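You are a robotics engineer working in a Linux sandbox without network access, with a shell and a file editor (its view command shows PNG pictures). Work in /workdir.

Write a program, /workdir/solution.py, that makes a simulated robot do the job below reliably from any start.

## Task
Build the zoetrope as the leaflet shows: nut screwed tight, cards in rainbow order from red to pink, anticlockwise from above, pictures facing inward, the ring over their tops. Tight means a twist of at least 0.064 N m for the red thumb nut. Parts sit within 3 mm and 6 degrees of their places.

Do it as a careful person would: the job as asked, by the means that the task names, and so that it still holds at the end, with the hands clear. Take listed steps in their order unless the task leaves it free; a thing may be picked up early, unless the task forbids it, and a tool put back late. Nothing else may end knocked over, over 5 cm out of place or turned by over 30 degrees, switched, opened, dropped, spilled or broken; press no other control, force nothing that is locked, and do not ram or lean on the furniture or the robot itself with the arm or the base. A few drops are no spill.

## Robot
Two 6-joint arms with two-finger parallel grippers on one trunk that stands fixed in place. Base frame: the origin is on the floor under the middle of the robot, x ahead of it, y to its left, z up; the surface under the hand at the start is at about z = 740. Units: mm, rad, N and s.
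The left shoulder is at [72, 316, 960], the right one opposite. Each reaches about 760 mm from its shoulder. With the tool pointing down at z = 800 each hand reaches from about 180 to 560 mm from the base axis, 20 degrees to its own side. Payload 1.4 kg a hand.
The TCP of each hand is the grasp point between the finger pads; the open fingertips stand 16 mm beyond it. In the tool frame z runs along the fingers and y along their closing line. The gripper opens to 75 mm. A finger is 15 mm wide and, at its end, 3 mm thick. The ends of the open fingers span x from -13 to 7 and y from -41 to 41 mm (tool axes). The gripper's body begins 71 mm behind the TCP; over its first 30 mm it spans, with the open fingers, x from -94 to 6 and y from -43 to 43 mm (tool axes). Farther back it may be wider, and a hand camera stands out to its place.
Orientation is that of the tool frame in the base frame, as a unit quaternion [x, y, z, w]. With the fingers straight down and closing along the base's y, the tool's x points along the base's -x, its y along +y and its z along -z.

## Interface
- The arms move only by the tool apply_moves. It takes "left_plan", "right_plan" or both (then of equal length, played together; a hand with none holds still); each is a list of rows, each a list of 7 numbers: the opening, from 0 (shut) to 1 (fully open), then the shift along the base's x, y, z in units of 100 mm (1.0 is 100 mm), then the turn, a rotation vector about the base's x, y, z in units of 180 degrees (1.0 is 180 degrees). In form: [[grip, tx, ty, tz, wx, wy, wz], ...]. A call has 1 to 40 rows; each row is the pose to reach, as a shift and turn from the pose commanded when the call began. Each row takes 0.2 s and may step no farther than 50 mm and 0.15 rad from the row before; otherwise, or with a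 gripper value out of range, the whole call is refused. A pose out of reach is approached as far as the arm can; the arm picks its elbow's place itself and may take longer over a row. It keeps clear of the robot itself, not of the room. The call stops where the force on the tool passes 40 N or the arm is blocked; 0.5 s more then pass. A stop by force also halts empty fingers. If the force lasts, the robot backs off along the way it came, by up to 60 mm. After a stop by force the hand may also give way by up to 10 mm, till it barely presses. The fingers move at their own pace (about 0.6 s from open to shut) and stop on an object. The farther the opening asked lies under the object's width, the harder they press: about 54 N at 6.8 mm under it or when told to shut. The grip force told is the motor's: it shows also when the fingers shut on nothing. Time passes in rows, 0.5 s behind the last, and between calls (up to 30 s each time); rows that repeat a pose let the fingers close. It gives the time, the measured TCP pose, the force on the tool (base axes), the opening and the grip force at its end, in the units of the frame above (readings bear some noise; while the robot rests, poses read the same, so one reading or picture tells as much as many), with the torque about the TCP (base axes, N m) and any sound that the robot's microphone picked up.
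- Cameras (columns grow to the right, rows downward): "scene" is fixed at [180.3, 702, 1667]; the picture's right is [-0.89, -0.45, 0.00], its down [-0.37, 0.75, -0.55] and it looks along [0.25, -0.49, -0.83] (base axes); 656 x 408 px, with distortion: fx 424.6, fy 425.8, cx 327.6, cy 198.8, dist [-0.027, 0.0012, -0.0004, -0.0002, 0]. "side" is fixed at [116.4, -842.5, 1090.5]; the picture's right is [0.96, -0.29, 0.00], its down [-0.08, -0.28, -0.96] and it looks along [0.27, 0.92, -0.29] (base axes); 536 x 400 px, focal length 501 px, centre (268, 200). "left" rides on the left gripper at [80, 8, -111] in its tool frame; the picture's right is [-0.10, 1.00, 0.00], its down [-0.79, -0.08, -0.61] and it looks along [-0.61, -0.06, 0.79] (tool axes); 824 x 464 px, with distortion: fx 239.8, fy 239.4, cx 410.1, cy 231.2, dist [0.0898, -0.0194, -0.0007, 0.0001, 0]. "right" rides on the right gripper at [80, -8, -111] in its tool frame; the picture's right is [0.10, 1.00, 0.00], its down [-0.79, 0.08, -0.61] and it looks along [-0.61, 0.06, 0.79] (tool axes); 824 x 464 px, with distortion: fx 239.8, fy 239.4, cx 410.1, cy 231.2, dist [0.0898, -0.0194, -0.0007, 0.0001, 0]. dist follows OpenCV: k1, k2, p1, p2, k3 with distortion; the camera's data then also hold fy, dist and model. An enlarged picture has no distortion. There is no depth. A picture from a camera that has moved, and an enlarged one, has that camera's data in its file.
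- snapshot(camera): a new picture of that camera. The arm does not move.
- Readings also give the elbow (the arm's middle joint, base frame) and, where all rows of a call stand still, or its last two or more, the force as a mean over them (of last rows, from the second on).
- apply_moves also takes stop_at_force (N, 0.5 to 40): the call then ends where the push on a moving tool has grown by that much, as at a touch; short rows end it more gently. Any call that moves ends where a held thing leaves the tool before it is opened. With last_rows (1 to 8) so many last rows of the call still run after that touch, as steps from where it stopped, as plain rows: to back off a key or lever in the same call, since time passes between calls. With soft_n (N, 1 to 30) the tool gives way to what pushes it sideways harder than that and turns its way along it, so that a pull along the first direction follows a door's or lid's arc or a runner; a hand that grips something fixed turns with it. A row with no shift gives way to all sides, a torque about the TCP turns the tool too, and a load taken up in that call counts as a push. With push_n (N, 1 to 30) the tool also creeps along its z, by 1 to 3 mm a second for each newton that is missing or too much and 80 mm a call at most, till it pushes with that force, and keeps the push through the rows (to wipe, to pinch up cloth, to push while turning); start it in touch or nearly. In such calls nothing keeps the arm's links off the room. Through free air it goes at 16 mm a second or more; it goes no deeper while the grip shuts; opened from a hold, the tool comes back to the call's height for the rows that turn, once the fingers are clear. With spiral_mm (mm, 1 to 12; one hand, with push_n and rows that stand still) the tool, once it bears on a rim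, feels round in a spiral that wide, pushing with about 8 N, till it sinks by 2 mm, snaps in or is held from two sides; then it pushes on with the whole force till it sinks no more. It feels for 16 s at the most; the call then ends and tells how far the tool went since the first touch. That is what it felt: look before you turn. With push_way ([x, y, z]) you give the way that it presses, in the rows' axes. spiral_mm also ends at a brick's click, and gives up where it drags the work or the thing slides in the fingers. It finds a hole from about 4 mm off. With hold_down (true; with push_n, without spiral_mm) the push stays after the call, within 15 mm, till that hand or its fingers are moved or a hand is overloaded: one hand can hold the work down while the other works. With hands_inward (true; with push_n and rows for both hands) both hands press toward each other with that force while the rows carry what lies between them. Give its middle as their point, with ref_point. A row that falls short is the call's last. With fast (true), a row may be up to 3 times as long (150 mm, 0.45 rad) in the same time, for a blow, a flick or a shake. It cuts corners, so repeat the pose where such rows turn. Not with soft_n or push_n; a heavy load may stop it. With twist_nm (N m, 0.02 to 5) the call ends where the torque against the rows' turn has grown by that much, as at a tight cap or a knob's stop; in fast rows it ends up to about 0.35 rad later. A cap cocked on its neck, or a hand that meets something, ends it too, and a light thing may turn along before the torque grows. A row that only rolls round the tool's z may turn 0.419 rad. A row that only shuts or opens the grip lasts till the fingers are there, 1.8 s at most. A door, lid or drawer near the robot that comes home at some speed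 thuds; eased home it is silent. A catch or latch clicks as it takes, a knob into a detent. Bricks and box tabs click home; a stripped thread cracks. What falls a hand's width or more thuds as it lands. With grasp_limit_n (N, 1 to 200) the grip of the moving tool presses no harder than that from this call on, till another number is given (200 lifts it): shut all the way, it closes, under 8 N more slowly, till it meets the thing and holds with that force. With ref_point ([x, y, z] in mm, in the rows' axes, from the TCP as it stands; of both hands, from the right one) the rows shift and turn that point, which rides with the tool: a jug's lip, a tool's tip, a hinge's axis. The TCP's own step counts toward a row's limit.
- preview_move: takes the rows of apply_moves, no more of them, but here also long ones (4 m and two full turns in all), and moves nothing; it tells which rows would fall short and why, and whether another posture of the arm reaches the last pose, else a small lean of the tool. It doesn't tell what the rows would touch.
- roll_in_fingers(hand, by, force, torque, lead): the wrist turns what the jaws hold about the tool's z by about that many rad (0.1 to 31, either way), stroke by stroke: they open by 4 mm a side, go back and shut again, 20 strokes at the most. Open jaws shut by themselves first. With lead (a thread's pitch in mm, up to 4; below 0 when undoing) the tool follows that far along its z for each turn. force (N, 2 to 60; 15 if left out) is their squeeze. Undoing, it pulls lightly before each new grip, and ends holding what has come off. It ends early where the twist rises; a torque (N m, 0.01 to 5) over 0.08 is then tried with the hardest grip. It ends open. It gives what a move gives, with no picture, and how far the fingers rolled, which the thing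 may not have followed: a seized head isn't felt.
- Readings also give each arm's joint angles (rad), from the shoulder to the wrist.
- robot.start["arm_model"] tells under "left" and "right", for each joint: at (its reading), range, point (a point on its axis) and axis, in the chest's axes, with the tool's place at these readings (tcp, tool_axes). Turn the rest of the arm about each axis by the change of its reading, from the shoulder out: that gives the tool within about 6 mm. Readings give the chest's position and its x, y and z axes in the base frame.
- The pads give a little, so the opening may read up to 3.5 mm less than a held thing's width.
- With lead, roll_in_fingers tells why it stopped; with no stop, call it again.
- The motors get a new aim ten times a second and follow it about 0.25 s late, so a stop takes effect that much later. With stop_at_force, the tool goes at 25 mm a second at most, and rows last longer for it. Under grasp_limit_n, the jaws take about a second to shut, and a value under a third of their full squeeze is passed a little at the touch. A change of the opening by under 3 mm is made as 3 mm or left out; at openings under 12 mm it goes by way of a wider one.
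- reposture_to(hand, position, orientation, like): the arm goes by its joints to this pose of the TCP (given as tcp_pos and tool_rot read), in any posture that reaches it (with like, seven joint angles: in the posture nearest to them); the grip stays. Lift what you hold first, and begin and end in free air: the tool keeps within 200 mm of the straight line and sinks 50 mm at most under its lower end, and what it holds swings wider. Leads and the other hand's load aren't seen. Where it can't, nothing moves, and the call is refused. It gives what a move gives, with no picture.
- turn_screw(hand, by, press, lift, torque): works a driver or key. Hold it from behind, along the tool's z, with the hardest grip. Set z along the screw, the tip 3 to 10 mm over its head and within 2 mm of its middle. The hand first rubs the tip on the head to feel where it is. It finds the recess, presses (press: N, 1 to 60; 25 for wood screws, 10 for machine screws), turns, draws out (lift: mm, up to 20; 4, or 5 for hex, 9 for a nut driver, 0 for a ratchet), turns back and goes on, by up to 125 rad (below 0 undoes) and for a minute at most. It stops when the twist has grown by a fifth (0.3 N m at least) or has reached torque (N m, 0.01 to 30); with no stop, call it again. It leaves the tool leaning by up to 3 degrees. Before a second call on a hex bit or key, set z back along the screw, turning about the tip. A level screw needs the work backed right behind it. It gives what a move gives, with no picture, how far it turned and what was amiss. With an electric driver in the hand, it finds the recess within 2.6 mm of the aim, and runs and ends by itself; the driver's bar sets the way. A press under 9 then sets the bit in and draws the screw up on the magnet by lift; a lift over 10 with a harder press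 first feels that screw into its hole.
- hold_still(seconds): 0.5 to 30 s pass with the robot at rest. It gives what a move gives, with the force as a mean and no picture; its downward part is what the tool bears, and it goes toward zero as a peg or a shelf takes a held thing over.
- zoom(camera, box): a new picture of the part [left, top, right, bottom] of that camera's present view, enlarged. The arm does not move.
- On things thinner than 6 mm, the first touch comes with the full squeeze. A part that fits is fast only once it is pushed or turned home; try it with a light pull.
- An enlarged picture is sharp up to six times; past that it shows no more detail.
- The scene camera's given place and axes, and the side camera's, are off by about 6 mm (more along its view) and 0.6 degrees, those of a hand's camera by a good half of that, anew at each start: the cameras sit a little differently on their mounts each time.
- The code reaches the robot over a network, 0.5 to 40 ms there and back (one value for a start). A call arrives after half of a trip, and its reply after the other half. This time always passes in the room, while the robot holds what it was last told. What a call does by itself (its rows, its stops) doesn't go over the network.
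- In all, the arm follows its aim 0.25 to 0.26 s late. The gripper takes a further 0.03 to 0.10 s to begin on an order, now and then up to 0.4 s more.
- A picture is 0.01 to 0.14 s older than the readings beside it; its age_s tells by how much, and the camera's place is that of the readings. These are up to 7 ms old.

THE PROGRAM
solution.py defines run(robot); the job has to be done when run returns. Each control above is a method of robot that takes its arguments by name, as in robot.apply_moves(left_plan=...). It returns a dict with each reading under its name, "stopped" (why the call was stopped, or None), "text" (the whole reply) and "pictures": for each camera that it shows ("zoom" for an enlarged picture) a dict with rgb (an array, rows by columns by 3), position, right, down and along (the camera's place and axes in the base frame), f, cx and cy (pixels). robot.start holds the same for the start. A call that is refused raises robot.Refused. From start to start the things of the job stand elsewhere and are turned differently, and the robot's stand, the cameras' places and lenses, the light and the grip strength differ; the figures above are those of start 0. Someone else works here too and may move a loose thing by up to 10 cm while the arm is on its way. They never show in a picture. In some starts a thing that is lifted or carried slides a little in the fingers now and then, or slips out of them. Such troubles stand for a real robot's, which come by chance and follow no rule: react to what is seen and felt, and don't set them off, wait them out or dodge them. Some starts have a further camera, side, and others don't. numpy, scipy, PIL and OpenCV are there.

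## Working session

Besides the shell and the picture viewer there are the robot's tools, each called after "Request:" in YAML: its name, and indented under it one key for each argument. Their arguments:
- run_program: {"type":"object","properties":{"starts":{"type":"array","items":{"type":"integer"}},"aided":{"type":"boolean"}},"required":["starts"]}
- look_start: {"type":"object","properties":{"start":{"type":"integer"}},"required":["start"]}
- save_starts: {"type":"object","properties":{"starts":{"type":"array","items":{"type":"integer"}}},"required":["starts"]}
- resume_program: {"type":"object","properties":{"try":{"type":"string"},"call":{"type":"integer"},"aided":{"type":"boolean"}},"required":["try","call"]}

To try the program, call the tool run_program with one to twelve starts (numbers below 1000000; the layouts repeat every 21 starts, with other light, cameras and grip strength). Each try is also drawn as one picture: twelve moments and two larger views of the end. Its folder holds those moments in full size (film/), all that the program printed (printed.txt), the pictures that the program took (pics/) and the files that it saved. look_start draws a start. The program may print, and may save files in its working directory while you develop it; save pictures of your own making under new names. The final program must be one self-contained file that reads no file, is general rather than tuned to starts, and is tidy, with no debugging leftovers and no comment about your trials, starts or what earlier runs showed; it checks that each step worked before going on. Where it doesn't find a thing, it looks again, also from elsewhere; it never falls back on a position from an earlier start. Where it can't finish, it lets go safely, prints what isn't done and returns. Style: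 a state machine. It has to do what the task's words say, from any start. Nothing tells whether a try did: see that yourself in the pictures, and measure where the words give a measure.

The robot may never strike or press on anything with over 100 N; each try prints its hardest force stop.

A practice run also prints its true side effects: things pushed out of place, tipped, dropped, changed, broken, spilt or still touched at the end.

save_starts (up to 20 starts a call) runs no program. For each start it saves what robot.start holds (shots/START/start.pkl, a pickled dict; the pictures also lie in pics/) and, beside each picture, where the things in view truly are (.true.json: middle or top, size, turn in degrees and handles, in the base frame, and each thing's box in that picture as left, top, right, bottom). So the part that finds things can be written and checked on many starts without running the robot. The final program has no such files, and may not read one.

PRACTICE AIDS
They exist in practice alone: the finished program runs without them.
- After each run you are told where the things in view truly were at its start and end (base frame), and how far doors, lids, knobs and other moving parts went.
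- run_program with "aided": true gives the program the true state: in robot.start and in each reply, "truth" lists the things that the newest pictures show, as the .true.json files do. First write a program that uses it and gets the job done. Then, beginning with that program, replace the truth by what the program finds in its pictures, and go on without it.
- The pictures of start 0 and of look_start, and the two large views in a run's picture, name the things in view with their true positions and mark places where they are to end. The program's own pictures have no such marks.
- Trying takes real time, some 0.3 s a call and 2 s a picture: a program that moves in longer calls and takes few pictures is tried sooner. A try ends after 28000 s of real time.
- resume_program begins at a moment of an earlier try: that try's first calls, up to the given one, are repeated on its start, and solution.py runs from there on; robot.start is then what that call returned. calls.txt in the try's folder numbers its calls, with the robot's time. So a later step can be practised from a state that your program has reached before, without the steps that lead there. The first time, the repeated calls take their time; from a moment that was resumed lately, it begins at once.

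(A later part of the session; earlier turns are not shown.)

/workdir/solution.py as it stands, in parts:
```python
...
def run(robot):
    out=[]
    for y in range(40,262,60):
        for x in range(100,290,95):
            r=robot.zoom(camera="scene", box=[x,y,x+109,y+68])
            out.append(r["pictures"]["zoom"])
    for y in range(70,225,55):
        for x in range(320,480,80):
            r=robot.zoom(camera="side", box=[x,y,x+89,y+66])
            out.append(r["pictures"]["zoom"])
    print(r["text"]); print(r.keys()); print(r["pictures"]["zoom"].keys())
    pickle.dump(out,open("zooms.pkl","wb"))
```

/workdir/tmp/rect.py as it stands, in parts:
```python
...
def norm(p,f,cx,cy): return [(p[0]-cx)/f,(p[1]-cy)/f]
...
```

View /workdir/tmp/leaf.png

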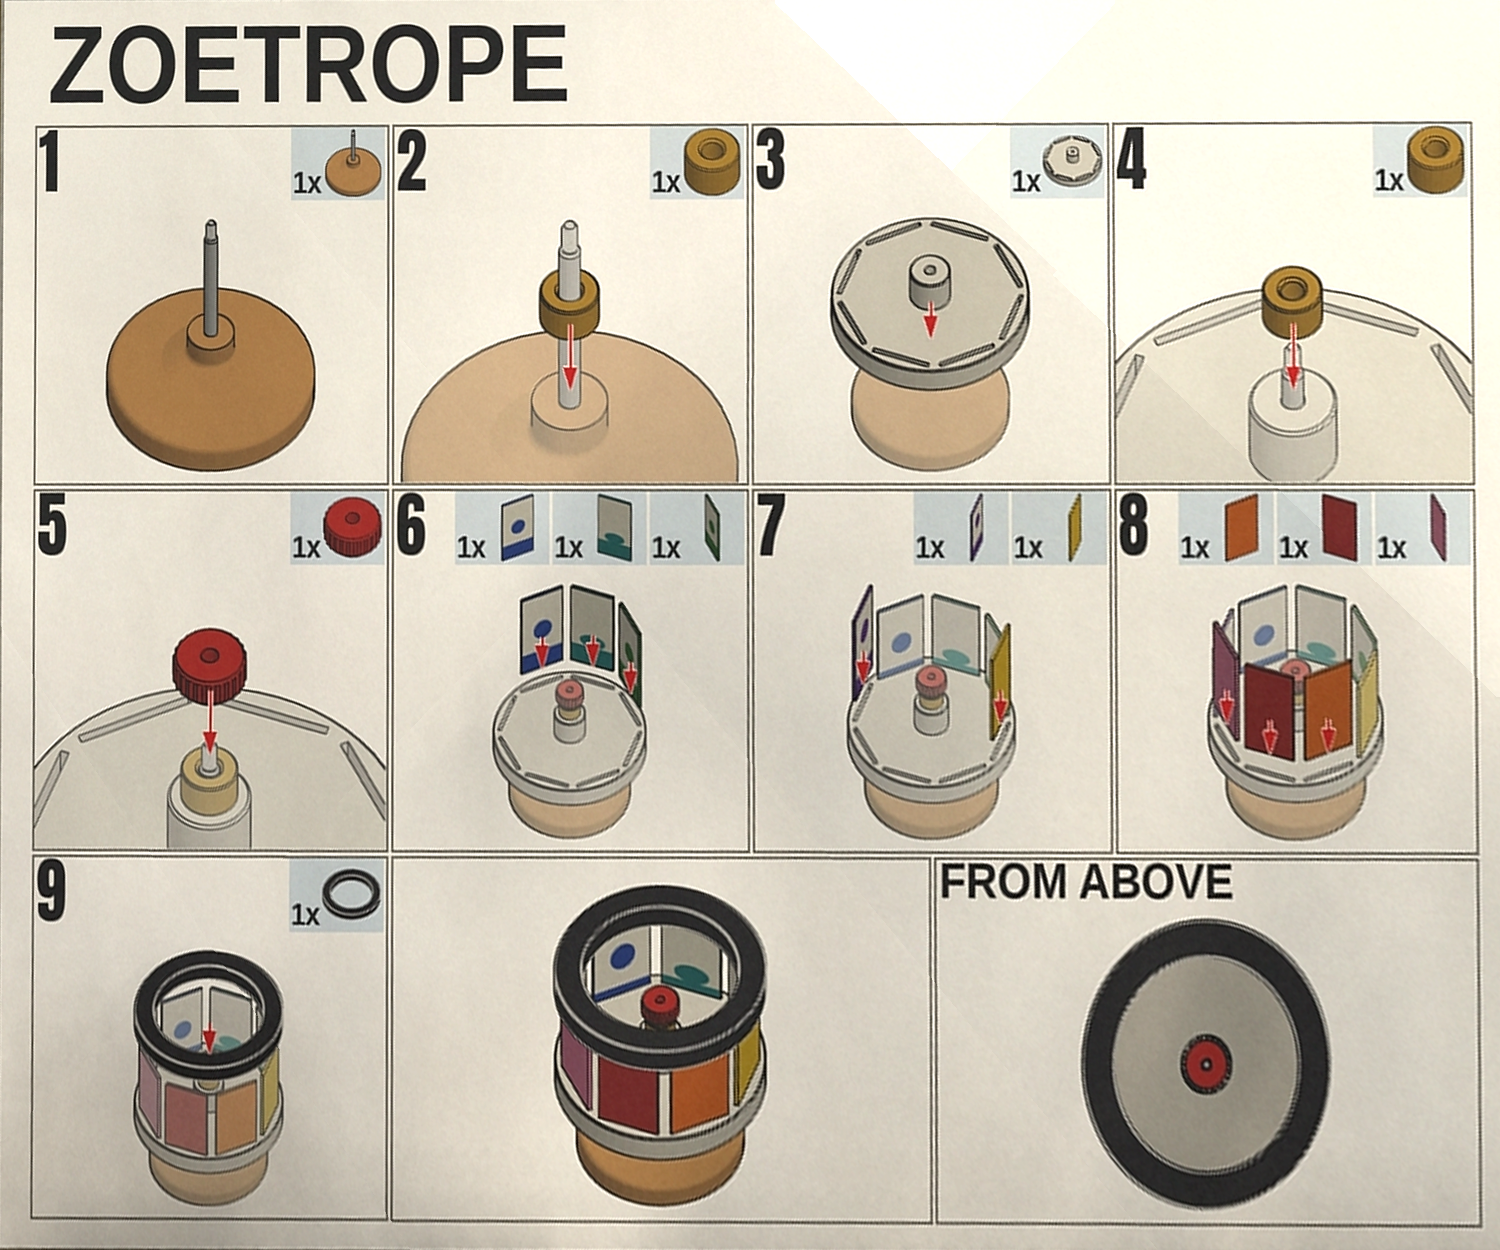

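```bash
cd /workdir; python3 - <<'EOF'
import pickle,numpy as np,cv2
ims=[]
for s in range(20):
    st=pickle.load(open(f'/workdir/shots/{s}/start.pkl','rb'))
    im=st['pictures']['scene']['rgb']
    print(s,{k:(v['rgb'].shape[:2],v['f']) for k,v in st['pictures'].items()})
    im=cv2.resize(im,(400,250),interpolation=cv2.INTER_AREA).copy()
    cv2.putText(im,str(s),(5,20),0,0.7,(255,255,0),2)
    ims.append(im)
M=np.vstack([np.hstack(ims[i*4:i*4+4]) for i in range(5)])
cv2.imwrite('tmp/m.png',M[...,::-1])
EOF
```

```text
0 {'scene': ((408, 656), 424.6), 'right': ((464, 824), 239.8), 'left': ((464, 824), 239.8), 'side': ((400, 536), 501.4)}
1 {'scene': ((408, 656), 540.3), 'right': ((464, 824), 239.8), 'left': ((464, 824), 239.8), 'side': ((400, 536), 549.5)}
2 {'scene': ((408, 656), 402.7), 'right': ((464, 824), 239.8), 'left': ((464, 824), 239.8), 'side': ((400, 536), 519.0)}
3 {'scene': ((408, 656), 503.2), 'right': ((464, 824), 239.8), 'left': ((464, 824), 239.8), 'side': ((400, 536), 549.5)}
4 {'scene': ((408, 656), 540.3), 'right': ((464, 824), 239.8), 'left': ((464, 824), 239.8), 'side': ((400, 536), 463.1)}
5 {'scene': ((408, 656), 540.3), 'right': ((464, 824), 239.8), 'left': ((464, 824), 239.8), 'side': ((400, 536), 528.8)}
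6 {'scene': ((408, 656), 383.8), 'right': ((464, 824), 239.8), 'left': ((464, 824), 239.8), 'side': ((400, 536), 549.5)}
7 {'scene': ((408, 656), 490.1), 'right': ((464, 824), 239.8), 'left': ((464, 824), 239.8), 'side': ((400, 536), 549.5)}
8 {'scene': ((408, 656), 461.9), 'right': ((464, 824), 239.8), 'left': ((464, 824), 239.8), 'side': ((400, 536), 524.2)}
9 {'scene': ((408, 656), 435.9), 'right': ((464, 824), 239.8), 'left': ((464, 824), 239.8), 'side': ((400, 536), 549.5)}
10 {'scene': ((408, 656), 397.6), 'right': ((464, 824), 239.8), 'left': ((464, 824), 239.8), 'side': ((400, 536), 470.0)}
11 {'scene': ((408, 656), 383.4), 'right': ((464, 824), 239.8), 'left': ((464, 824), 239.8), 'side': ((400, 536), 549.5)}
12 {'scene': ((408, 656), 418.5), 'right': ((464, 824), 239.8), 'left': ((464, 824), 239.8), 'side': ((400, 536), 459.2)}
13 {'scene': ((408, 656), 383.0), 'right': ((464, 824), 239.8), 'left': ((464, 824), 239.8), 'side': ((400, 536), 549.5)}
14 {'scene': ((408, 656), 535.6), 'right': ((464, 824), 239.8), 'left': ((464, 824), 239.8), 'side': ((400, 536), 514.2)}
15 {'scene': ((408, 656), 452.1), 'right': ((464, 824), 239.8), 'left': ((464, 824), 239.8), 'side': ((400, 536), 510.7)}
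16 {'scene': ((408, 656), 478.0), 'right': ((464, 824), 239.8), 'left': ((464, 824), 239.8), 'side': ((400, 536), 549.5)}
17 {'scene': ((408, 656), 540.3), 'right': ((464, 824), 239.8), 'left': ((464, 824), 239.8), 'side': ((400, 536), 549.5)}
18 {'scene': ((408, 656), 469.7), 'right': ((464, 824), 239.8), 'left': ((464, 824), 239.8), 'side': ((400, 536), 441.3)}
19 {'scene': ((408, 656), 540.3), 'right': ((464, 824), 239.8), 'left': ((464, 824), 239.8), 'side': ((400, 536), 549.5)}
```

View /workdir/tmp/m.png

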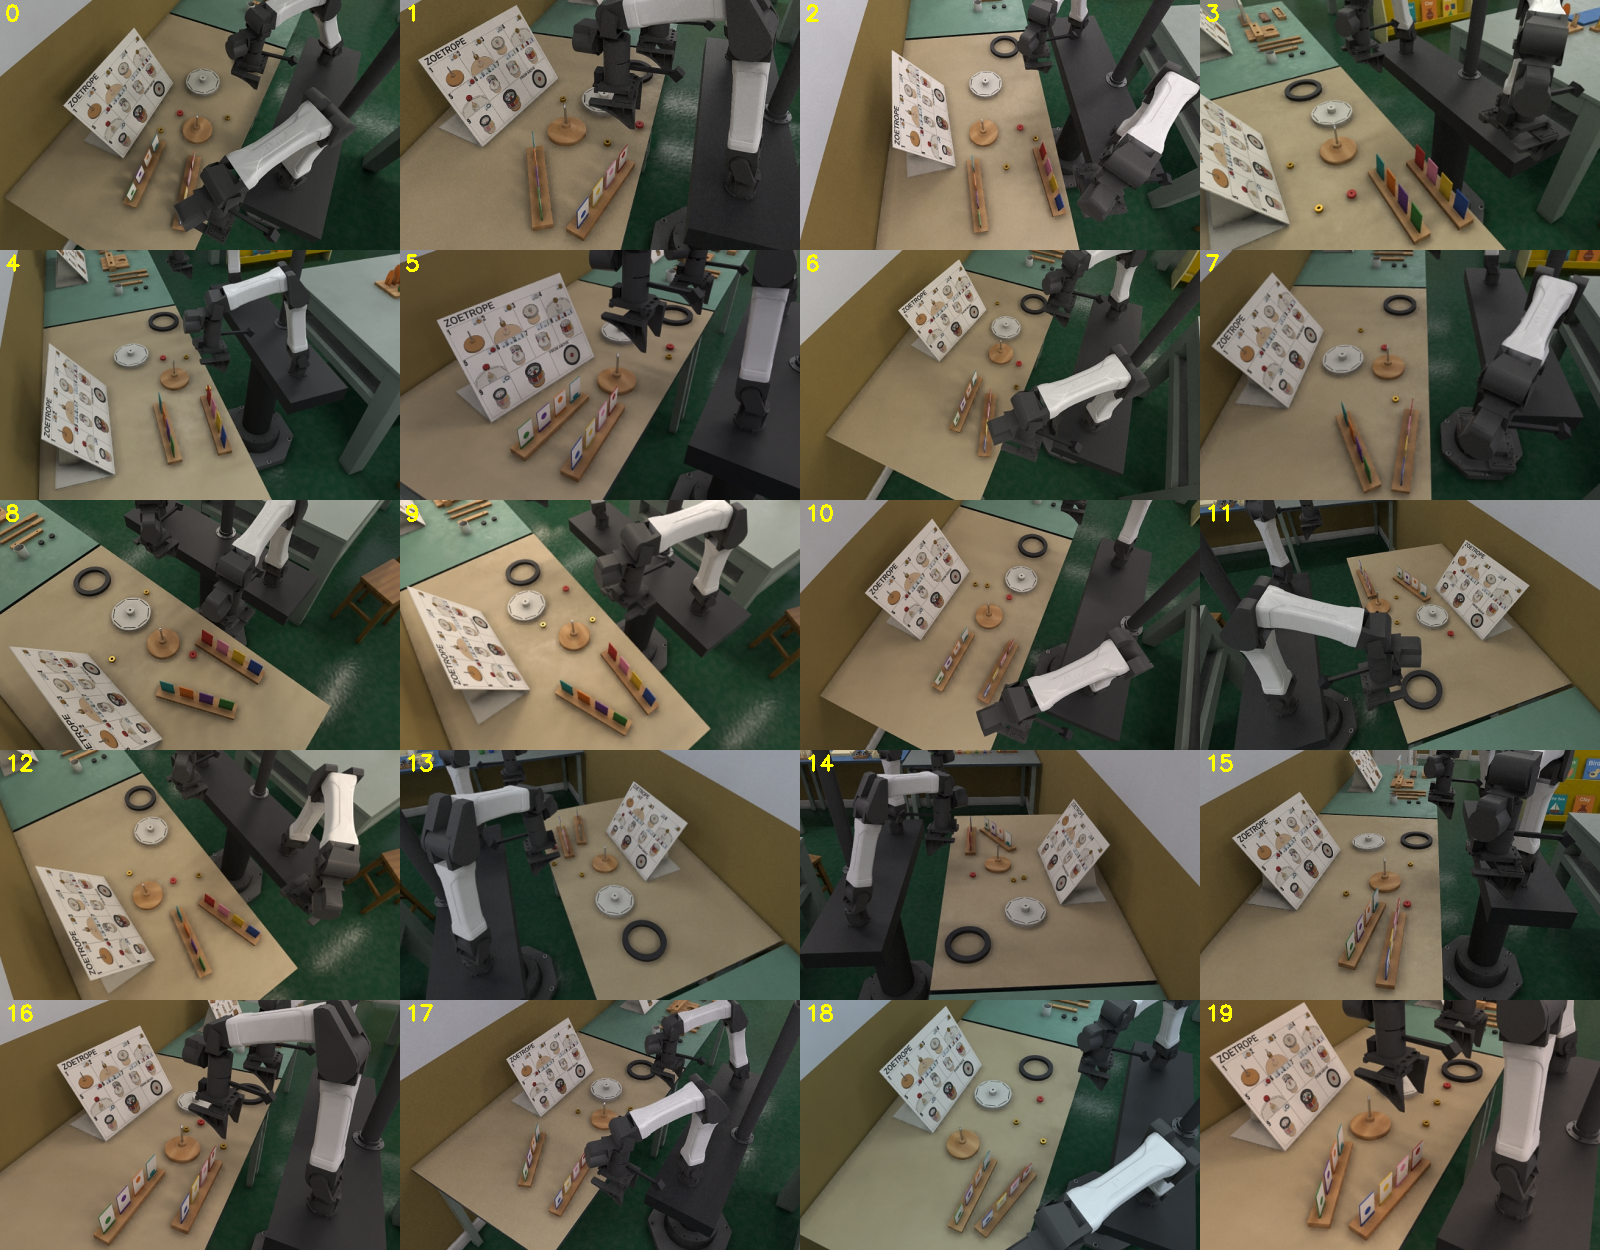

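```bash
cd /workdir; cat > solution.py <<'EOF'
import pickle, time, numpy as np
def run(robot):
    t=time.time()
    r=robot.apply_moves(left_plan=[[1,0.3*i,-0.4*i,0,0,0,0] for i in range(1,7)])
    print(time.time()-t, r["text"], r["pictures"].keys()); t=time.time()
    r=robot.apply_moves(left_plan=[[1,0,0,0,0,0,0]])
    print(time.time()-t, r["left_tcp_pos"], r["pictures"].keys()); t=time.time()
    r=robot.snapshot(camera="left")
    print(time.time()-t, r["text"], r["pictures"].keys()); t=time.time()
    r=robot.zoom(camera="left",box=[300,150,520,280])
    print(time.time()-t, r["text"], r["pictures"].keys()); t=time.time()
    r=robot.hold_still(seconds=0.5)
    print(time.time()-t, r["text"], r.keys()); t=time.time()
    r=robot.preview_move(left_plan=[[1,1,0,0,0,0,0],[1,6,0,0,0,0,0]])
    print(time.time()-t, r["text"], r.keys()); t=time.time()
    r=robot.reposture_to(hand="right",position=[400,-200,950],orientation=[0,1,0,0])
    print(time.time()-t, r["text"], r.keys()); t=time.time()
    for k in range(12):
        r=robot.apply_moves(left_plan=[[1,0,0.01,0,0,0,0]])
        print(r["left_tcp_pos"], r["left_joint angles"],r["left_wrist_force"])
    print(time.time()-t)
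EOF
```

```text
(no output)
```

Request:
run_program:
  starts: [0]
  aided: true

```text
start 0: the program ran to its end; ended at 14 s after 19 calls; force stops 0; side effects: none; picture: runs/004_start0/film.png
truly, at the start (base frame, mm): spindle stand middle [438.0, 203.0, 797.0], turned 95.0 degrees; brass collar middle [349.0, 91.0, 746.0], turned 175.0 degrees; brass collar middle [573.0, 270.0, 746.0], turned 45.0 degrees; slotted turntable middle [531.0, -40.0, 760.0], turned -79.0 degrees; red picture card middle [380.0, 351.0, 788.0], turned 106.0 degrees; orange picture card middle [533.0, 417.0, 788.0], turned 98.0 degrees; yellow picture card middle [344.0, 478.0, 788.0], turned 106.0 degrees; green picture card middle [516.0, 547.0, 788.0], turned 98.0 degrees; teal picture card middle [542.0, 351.0, 788.0], turned 98.0 degrees; blue picture card middle [326.0, 541.0, 788.0], turned 106.0 degrees; purple picture card middle [524.0, 482.0, 788.0], turned 98.0 degrees; pink picture card middle [362.0, 414.0, 788.0], turned 106.0 degrees; black rim ring middle [381.0, -277.0, 748.0], turned 42.0 degrees; red thumb nut middle [542.0, 161.0, 747.0], turned 49.0 degrees; card rack middle [355.0, 446.0, 749.0], turned -74.0 degrees; card rack middle [530.0, 450.0, 749.0], turned -82.0 degrees
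truly, at the end (base frame, mm): spindle stand middle [438.0, 203.0, 797.0], turned 95.0 degrees; brass collar middle [349.0, 91.0, 746.0], turned 175.0 degrees; brass collar middle [573.0, 270.0, 746.0], turned 45.0 degrees; slotted turntable middle [531.0, -40.0, 760.0], turned -79.0 degrees; red picture card middle [380.0, 351.0, 788.0], turned 106.0 degrees; orange picture card middle [533.0, 417.0, 788.0], turned 98.0 degrees; yellow picture card middle [344.0, 478.0, 788.0], turned 106.0 degrees; green picture card middle [516.0, 547.0, 788.0], turned 98.0 degrees; teal picture card middle [542.0, 351.0, 788.0], turned 98.0 degrees; blue picture card middle [326.0, 541.0, 788.0], turned 106.0 degrees; purple picture card middle [524.0, 482.0, 788.0], turned 98.0 degrees; pink picture card middle [362.0, 414.0, 788.0], turned 106.0 degrees; black rim ring middle [381.0, -277.0, 748.0], turned 42.0 degrees; red thumb nut middle [542.0, 161.0, 747.0], turned 49.0 degrees; card rack middle [355.0, 446.0, 749.0], turned -74.0 degrees; card rack middle [530.0, 450.0, 749.0], turned -82.0 degrees
ght_elbow', 'chest position', 'chest axes', 'truth', 'pictures'])
0.25469160079956055 left hand would fall short: row 2 (row 2: joint 4 at its end (1 is at the shoulder); short by 494.0 mm and 0.0 rad; no clear posture reaches the last pose from here) dict_keys(['stopped', 'text', 'left hand would fall short', 'truth', 'pictures'])
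1.8808014392852783 t: 4.9
left_tcp_pos: [358.9, 290.8, 960.5]
left_tool_rot: [0.0, 1.0, 0.002, 0.002]
left_wrist_force: [-1.2, 0.2, 0.0]
left_ft_torque: [-0.06, -0.02, 0.0]
left_opening: 75.1
left_grasp_force: 0.0
left_joint angles: [0.03, 0.271, 0.0, 1.593, 1.274, 1.574, 0.028]
left_elbow: [150.8, 296.9, 1214.0]
right_tcp_pos: [401.3, -200.5, 949.2]
right_tool_rot: [0.0, 1.0, -0.003, 0.003]
right_wrist_force: [-2.3, -0.1, -0.2]
right_ft_torque: [-0.01, 0.03, -0.08]
right_opening: 75.1
right_grasp_force: 0.1
right_joint angles: [0.255, 0.492, 0.0, 1.33, 1.316, 1.578, 0.255]
right_elbow: [200.1, -263.0, 1193.0]
chest position: [-0.0, -0.2, 959.9]
chest axes: [[1.0, -0.0001, 0.0], [0.0001, 1.0, 0.0], [0.0, 0.0, 1.0]] dict_keys(['stopped', 'text', 't', 'left_tcp_pos', 'left_tool_rot', 'left_wrist_force', 'left_ft_torque', 'left_opening', 'left_grasp_force', 'left_joint angles', 'left_elbow', 'right_tcp_pos', 'right_tool_rot', 'right_wrist_force', 'right_ft_torque', 'right_opening', 'right_grasp_force', 'right_joint angles', 'right_elbow', 'chest position', 'chest axes', 'truth', 'pictures'])
[358.1, 291.9, 960.8] [0.026, 0.271, 0.0, 1.593, 1.278, 1.576, 0.028] [1.9, -0.9, 0.8]
[357.1, 292.2, 961.6] [0.024, 0.269, 0.0, 1.593, 1.283, 1.576, 0.028] [0.9, 0.3, -1.4]
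[357.6, 292.8, 961.1] [0.023, 0.269, 0.0, 1.593, 1.281, 1.576, 0.026] [1.9, 0.0, 0.3]
[357.1, 293.8, 961.5] [0.019, 0.269, 0.0, 1.592, 1.285, 1.576, 0.024] [-0.1, -0.9, -1.6]
[356.8, 294.8, 961.9] [0.016, 0.265, 0.0, 1.595, 1.283, 1.576, 0.021] [2.3, 0.0, 1.2]
[356.8, 296.2, 962.4] [0.012, 0.265, 0.0, 1.593, 1.285, 1.576, 0.017] [1.1, -0.5, -0.4]
[357.1, 296.9, 962.3] [0.01, 0.267, 0.0, 1.593, 1.285, 1.576, 0.014] [0.8, -1.5, 0.6]
[356.6, 297.1, 963.0] [0.01, 0.265, 0.0, 1.593, 1.286, 1.576, 0.014] [2.4, -1.1, -0.3]
[356.6, 297.8, 962.7] [0.009, 0.265, 0.0, 1.593, 1.286, 1.576, 0.012] [0.8, -0.8, 0.3]
[356.7, 299.3, 963.2] [0.003, 0.265, 0.0, 1.59, 1.288, 1.576, 0.009] [0.3, -0.5, 0.5]
[356.2, 300.3, 962.8] [0.002, 0.264, 0.0, 1.593, 1.286, 1.576, 0.005] [3.8, -0.7, 1.2]
[355.6, 302.1, 962.3] [-0.003, 0.264, 0.0, 1.595, 1.288, 1.576, 0.0] [0.0, -0.7, 0.4]
15.36378812789917
```

```bash
cd /workdir; d=$(ls -d runs/* | tail -1); cat $d/printed.txt | grep -v '^right_\(wrist\|ft\|open\|grasp\|elbow\)\|^chest' | cut -c1-400; ls $d/pics | tr '\n' ' '; cat $d/calls.txt | head
```

```text
2.5629770755767822 t: 1.8
left_tcp_pos: [358.2, 291.2, 960.6]
left_tool_rot: [0.0, 1.0, 0.002, 0.002]
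left_wrist_force: [-4.6, 0.2, -2.1]
left_ft_torque: [-0.06, -0.02, -0.05]
left_opening: 75.1
left_grasp_force: 0.1
left_joint angles: [0.028, 0.269, 0.0, 1.597, 1.274, 1.574, 0.028]
left_elbow: [150.0, 297.1, 1215.0]
right_tcp_pos: [271.5, 29.9, 963.5]
right_tool_rot: [-0.001, 1.0, 0.003, -0.001]
right_joint angles: [0.909, 0.581, 0.0, 1.14, 1.417, 1.566, 0.908]
left joints allow a turn about the tool's z of: [2.094, -2.094]
1.2837493419647217 [358.9, 290.6, 960.4] dict_keys([])
1.4551465511322021 taken dict_keys(['left'])
1.0808875560760498 3.56 times; it has an f, cx and cy of its own dict_keys(['zoom'])
1.451195478439331 t: 3.6
left_tcp_pos: [358.9, 290.6, 960.4]
left_tool_rot: [0.0, 1.0, 0.002, 0.002]
left_wrist_force: [-2.0, 0.3, -1.4]
left_mean force: [-2.35, 0.01, -0.78]
left_ft_torque: [-0.05, -0.06, -0.09]
left_opening: 75.1
left_grasp_force: 0.2
left_joint angles: [0.03, 0.271, 0.0, 1.595, 1.274, 1.574, 0.028]
left_elbow: [150.0, 297.0, 1213.9]
right_tcp_pos: [271.4, 29.9, 963.5]
right_tool_rot: [-0.001, 1.0, 0.003, -0.001]
right_mean force: [-0.09, 0.29, -0.19]
right_joint angles: [0.909, 0.581, 0.0, 1.14, 1.417, 1.566, 0.908]
0.25469160079956055 left hand would fall short: row 2 (row 2: joint 4 at its end (1 is at the shoulder); short by 494.0 mm and 0.0 rad; no clear posture reaches the last pose from here) dict_keys(['stopped', 'text', 'left hand would fall short', 'truth', 'pictures'])
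1.8808014392852783 t: 4.9
left_tcp_pos: [358.9, 290.8, 960.5]
left_tool_rot: [0.0, 1.0, 0.002, 0.002]
left_wrist_force: [-1.2, 0.2, 0.0]
left_ft_torque: [-0.06, -0.02, 0.0]
left_opening: 75.1
left_grasp_force: 0.0
left_joint angles: [0.03, 0.271, 0.0, 1.593, 1.274, 1.574, 0.028]
left_elbow: [150.8, 296.9, 1214.0]
right_tcp_pos: [401.3, -200.5, 949.2]
right_tool_rot: [0.0, 1.0, -0.003, 0.003]
right_joint angles: [0.255, 0.492, 0.0, 1.33, 1.316, 1.578, 0.255]
[358.1, 291.9, 960.8] [0.026, 0.271, 0.0, 1.593, 1.278, 1.576, 0.028] [1.9, -0.9, 0.8]
[357.1, 292.2, 961.6] [0.024, 0.269, 0.0, 1.593, 1.283, 1.576, 0.028] [0.9, 0.3, -1.4]
[357.6, 292.8, 961.1] [0.023, 0.269, 0.0, 1.593, 1.281, 1.576, 0.026] [1.9, 0.0, 0.3]
[357.1, 293.8, 961.5] [0.019, 0.269, 0.0, 1.592, 1.285, 1.576, 0.024] [-0.1, -0.9, -1.6]
[356.8, 294.8, 961.9] [0.016, 0.265, 0.0, 1.595, 1.283, 1.576, 0.021] [2.3, 0.0, 1.2]
[356.8, 296.2, 962.4] [0.012, 0.265, 0.0, 1.593, 1.285, 1.576, 0.017] [1.1, -0.5, -0.4]
[357.1, 296.9, 962.3] [0.01, 0.267, 0.0, 1.593, 1.285, 1.576, 0.014] [0.8, -1.5, 0.6]
[356.6, 297.1, 963.0] [0.01, 0.265, 0.0, 1.593, 1.286, 1.576, 0.014] [2.4, -1.1, -0.3]
[356.6, 297.8, 962.7] [0.009, 0.265, 0.0, 1.593, 1.286, 1.576, 0.012] [0.8, -0.8, 0.3]
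[356.7, 299.3, 963.2] [0.003, 0.265, 0.0, 1.59, 1.288, 1.576, 0.009] [0.3, -0.5, 0.5]
[356.2, 300.3, 962.8] [0.002, 0.264, 0.0, 1.593, 1.286, 1.576, 0.005] [3.8, -0.7, 1.2]
[355.6, 302.1, 962.3] [-0.003, 0.264, 0.0, 1.595, 1.288, 1.576, 0.0] [0.0, -0.7, 0.4]
15.36378812789917
000_left.json 000_left.png 000_right.json 000_right.png 000_scene.json 000_scene.png 000_side.json 000_side.png 003_left.json 003_left.png 004_zoom.json 004_zoom.png 1 1.8 s apply_moves
2 2.5 s apply_moves
3 2.5 s snapshot
4 2.6 s zoom
5 3.6 s hold_still
6 3.7 s preview_move
7 4.9 s reposture_to
8 5.6 s apply_moves
9 6.4 s apply_moves
10 7.1 s apply_moves
```

```bash
mkdir -p /workdir/dev; cd /workdir
cat > dev/base.py <<'EOF'
import pickle, time, math
import numpy as np, cv2
from scipy.spatial.transform import Rotation as Rot
def Rz(a): return Rot.from_rotvec([0,0,a]).as_matrix()
def Rv(v): return Rot.from_rotvec(v).as_matrix()
def rv(R): return Rot.from_matrix(R).as_rotvec()
DOWN=np.diag([-1.,1.,-1.])
LOG=[]
class Arm:
    def __init__(s,robot,name):
        s.r=robot; s.n=name; s.take(robot.start); s.cp=s.p.copy(); s.cR=s.R.copy(); s.g=min(1,s.op/75)
    def take(s,r):
        n=s.n
        s.p=np.array(r[n+'_tcp_pos'],float); s.R=Rot.from_quat(r[n+'_tool_rot']).as_matrix()
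        s.q=np.array(r[n+'_joint angles']); s.f=np.array(r[n+'_wrist_force']); s.op=r[n+'_opening']; s.last=r
    def move(s,p=None,R=None,g=None,step=30,astep=0.12,hold=1,**kw):
        p=s.cp if p is None else np.array(p,float); R=s.cR if R is None else R; g=s.g if g is None else g
        while True:
            d=p-s.cp; w=rv(R@s.cR.T)
            n=max(1,int(math.ceil(max(np.linalg.norm(d)/step,np.linalg.norm(w)/astep))))
            m=min(n,40-hold)
            rows=[[g,*(d*i/n/100),*(w*i/n/math.pi)] for i in range(1,m+1)]
            if m==n: rows+=[rows[-1]]*hold
            r=s.r.apply_moves(**{s.n+'_plan':[[float(x) for x in a] for a in rows]},**kw)
            s.cp=s.cp+d*m/n; s.cR=Rv(w*m/n)@s.cR; s.g=g
            s.take(r)
            if r['stopped']:
                print('STOP',r['stopped']); s.cp=s.p.copy(); s.cR=s.R.copy(); break
            if m==n: break
        return r
    def rec(s,pic,tag):
        LOG.append(dict(hand=s.n,tag=tag,pic=pic,p=s.p.copy(),R=s.R.copy(),q=s.q.copy(),cp=s.cp.copy(),cR=s.cR.copy(),op=s.op,f=s.f.copy(),truth=s.last.get('truth')))
    def snap(s,tag=''):
        pic=s.r.snapshot(camera=s.n)['pictures'][s.n]; s.rec(pic,tag); s.pic=pic; return pic
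    def zoom_at(s,X,k,tag=''):
        c=s.pic; d=np.array(X)-c['position']; x,y=d@c['right']/(d@c['along']),d@c['down']/(d@c['along'])
        r2=x*x+y*y; m=1+c['dist'][0]*r2+c['dist'][1]*r2*r2
        u,v=c['cx']+c['f']*x*m,c['cy']+c['f']*y*m
        w,h=412/k,232/k
        u=min(max(u,w),824-w); v=min(max(v,h),464-h)
        pic=s.r.zoom(camera=s.n,box=[int(u-w),int(v-h),int(u+w),int(v+h)])['pictures']['zoom']; s.rec(pic,tag); return pic
def truth(r,name):
    return [t for t in r['truth'] if name in t['name']]
def dump(): pickle.dump(LOG,open('log.pkl','wb'))
EOF
cat > dev/e1.py <<'EOF'
def run(robot):
    L=Arm(robot,'left'); Rr=Arm(robot,'right')
    print(type(robot.start['truth']), str(robot.start['truth'])[:300])
    st=np.array([438,203,740.]); tt=np.array([531,-40,740.]); ring=np.array([381,-277,740.])
    Rr.move([400,-277,850],DOWN); Rr.snap('ring'); Rr.zoom_at(ring+[0,0,16],1.8,'ringz')
    Rr.zoom_at(Rr.p,2.2,'fing_open')
    Rr.move([480,-40,840],DOWN); Rr.snap('tt'); Rr.zoom_at(tt+[0,0,16],1.8,'ttz'); Rr.zoom_at(tt+[0,0,36],5,'hubz'); Rr.zoom_at(tt+[-65,0,16],5,'slotz')
    Rr.move([350,-200,950],DOWN,g=0); Rr.snap('closed'); Rr.zoom_at(Rr.p,4,'fing_closed')
    L.move([400,300,950],DOWN)
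    L.move([438,203,890],DOWN); L.snap('stand'); L.zoom_at(st+[0,0,50],2,'standz'); L.zoom_at(st+[0,0,105],6,'tipz')
    L.move([349,91,900],DOWN); L.move([349,91,790],DOWN); L.snap('collar'); L.zoom_at([349,91,746],6,'collarz'); L.zoom_at(st+[0,0,60],3,'stand_side')
    L.move([349,91,920],DOWN); L.move([545,140,920],DOWN); L.move([545,140,800],DOWN); L.snap('nut'); L.zoom_at([542,161,747],6,'nutz')
    L.move([545,140,920],DOWN); L.move([362,414,920],DOWN); L.move([350,414,870],DOWN); L.snap('cards'); L.zoom_at([362,414,790],3,'cardz');  L.zoom_at([362,414,830],6,'cardtopz')
    dump()
EOF
cat dev/base.py dev/e1.py > solution.py
```

```text
(no output)
```

Request:
run_program:
  starts: [0]
  aided: true

```text
start 0: the program ran to its end; ended at 28 s after 33 calls; force stops 0; side effects: none; picture: runs/005_start0/film.png
truly, at the start (base frame, mm): spindle stand middle [438.0, 203.0, 797.0], turned 95.0 degrees; brass collar middle [349.0, 91.0, 746.0], turned 175.0 degrees; brass collar middle [573.0, 270.0, 746.0], turned 45.0 degrees; slotted turntable middle [531.0, -40.0, 760.0], turned -79.0 degrees; red picture card middle [380.0, 351.0, 788.0], turned 106.0 degrees; orange picture card middle [533.0, 417.0, 788.0], turned 98.0 degrees; yellow picture card middle [344.0, 478.0, 788.0], turned 106.0 degrees; green picture card middle [516.0, 547.0, 788.0], turned 98.0 degrees; teal picture card middle [542.0, 351.0, 788.0], turned 98.0 degrees; blue picture card middle [326.0, 541.0, 788.0], turned 106.0 degrees; purple picture card middle [524.0, 482.0, 788.0], turned 98.0 degrees; pink picture card middle [362.0, 414.0, 788.0], turned 106.0 degrees; black rim ring middle [381.0, -277.0, 748.0], turned 42.0 degrees; red thumb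 nut middle [542.0, 161.0, 747.0], turned 49.0 degrees; card rack middle [355.0, 446.0, 749.0], turned -74.0 degrees; card rack middle [530.0, 450.0, 749.0], turned -82.0 degrees
truly, at the end (base frame, mm): spindle stand middle [438.0, 203.0, 797.0], turned 95.0 degrees; brass collar middle [349.0, 91.0, 746.0], turned 175.0 degrees; brass collar middle [573.0, 270.0, 746.0], turned 45.0 degrees; slotted turntable middle [531.0, -40.0, 760.0], turned -79.0 degrees; red picture card middle [380.0, 351.0, 788.0], turned 106.0 degrees; orange picture card middle [533.0, 417.0, 788.0], turned 98.0 degrees; yellow picture card middle [344.0, 478.0, 788.0], turned 106.0 degrees; green picture card middle [516.0, 547.0, 788.0], turned 98.0 degrees; teal picture card middle [542.0, 351.0, 788.0], turned 98.0 degrees; blue picture card middle [326.0, 541.0, 788.0], turned 106.0 degrees; purple picture card middle [524.0, 482.0, 788.0], turned 98.0 degrees; pink picture card middle [362.0, 414.0, 788.0], turned 106.0 degrees; black rim ring middle [381.0, -277.0, 748.0], turned 42.0 degrees; red thumb nut middle [542.0, 161.0, 747.0], turned 49.0 degrees; card rack middle [355.0, 446.0, 749.0], turned -74.0 degrees; card rack middle [530.0, 450.0, 749.0], turned -82.0 degrees
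<class 'list'> [{'name': 'spindle stand', 'centre': [438.0, 203.0, 797.0], 'size': [124.0, 124.0, 115.0], 'yaw': 95.0, 'tilt': 0, 'foot_top_z': [740.0, 855.0]}, {'name': 'brass collar', 'centre': [349.0, 91.0, 746.0], 'size': [22.0, 21.0, 12.0], 'yaw': 175.0, 'tilt': 0, 'foot_top_z': [740.0, 752.0]}, {'name': 'bra
```

```bash
cd /workdir; cat > dev/sheet.py <<'EOF'
import pickle,sys,numpy as np,cv2
def sheet(ims,cols,path,w=800,labels=None,gain=1.0):
    out=[]
    for i,im in enumerate(ims):
        im=cv2.resize(im,(w,int(w*464/824)),interpolation=cv2.INTER_AREA)
        im=np.clip(im.astype(float)*gain,0,255).astype(np.uint8).copy()
        if labels: cv2.putText(im,str(labels[i]),(4,16),0,0.5,(255,255,0),1)
        out.append(im)
    while len(out)%cols: out.append(np.zeros_like(out[0]))
    M=np.vstack([np.hstack(out[i:i+cols]) for i in range(0,len(out),cols)])
    cv2.imwrite(path,M[...,::-1])
if __name__=='__main__':
    L=pickle.load(open(sys.argv[1]+'/log.pkl','rb'))
    tags=sys.argv[2].split(',')
    sel=[l for t in tags for l in L if l['tag']==t]
    sheet([l['pic']['rgb'] for l in sel],int(sys.argv[3]) if len(sys.argv)>3 else 2,'tmp/m.png',w=int(sys.argv[4]) if len(sys.argv)>4 else 800,labels=[l['tag'] for l in sel],gain=1.3)
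EOF
python3 dev/sheet.py runs/005_start0 tt,ttz,fing_open,fing_closed,stand,standz; cp tmp/m.png tmp/m1.png;  python3 dev/sheet.py runs/005_start0 tipz,collarz,nutz,stand_side,hubz,slotz,cardz,ringz
```

```text
(no output)
```

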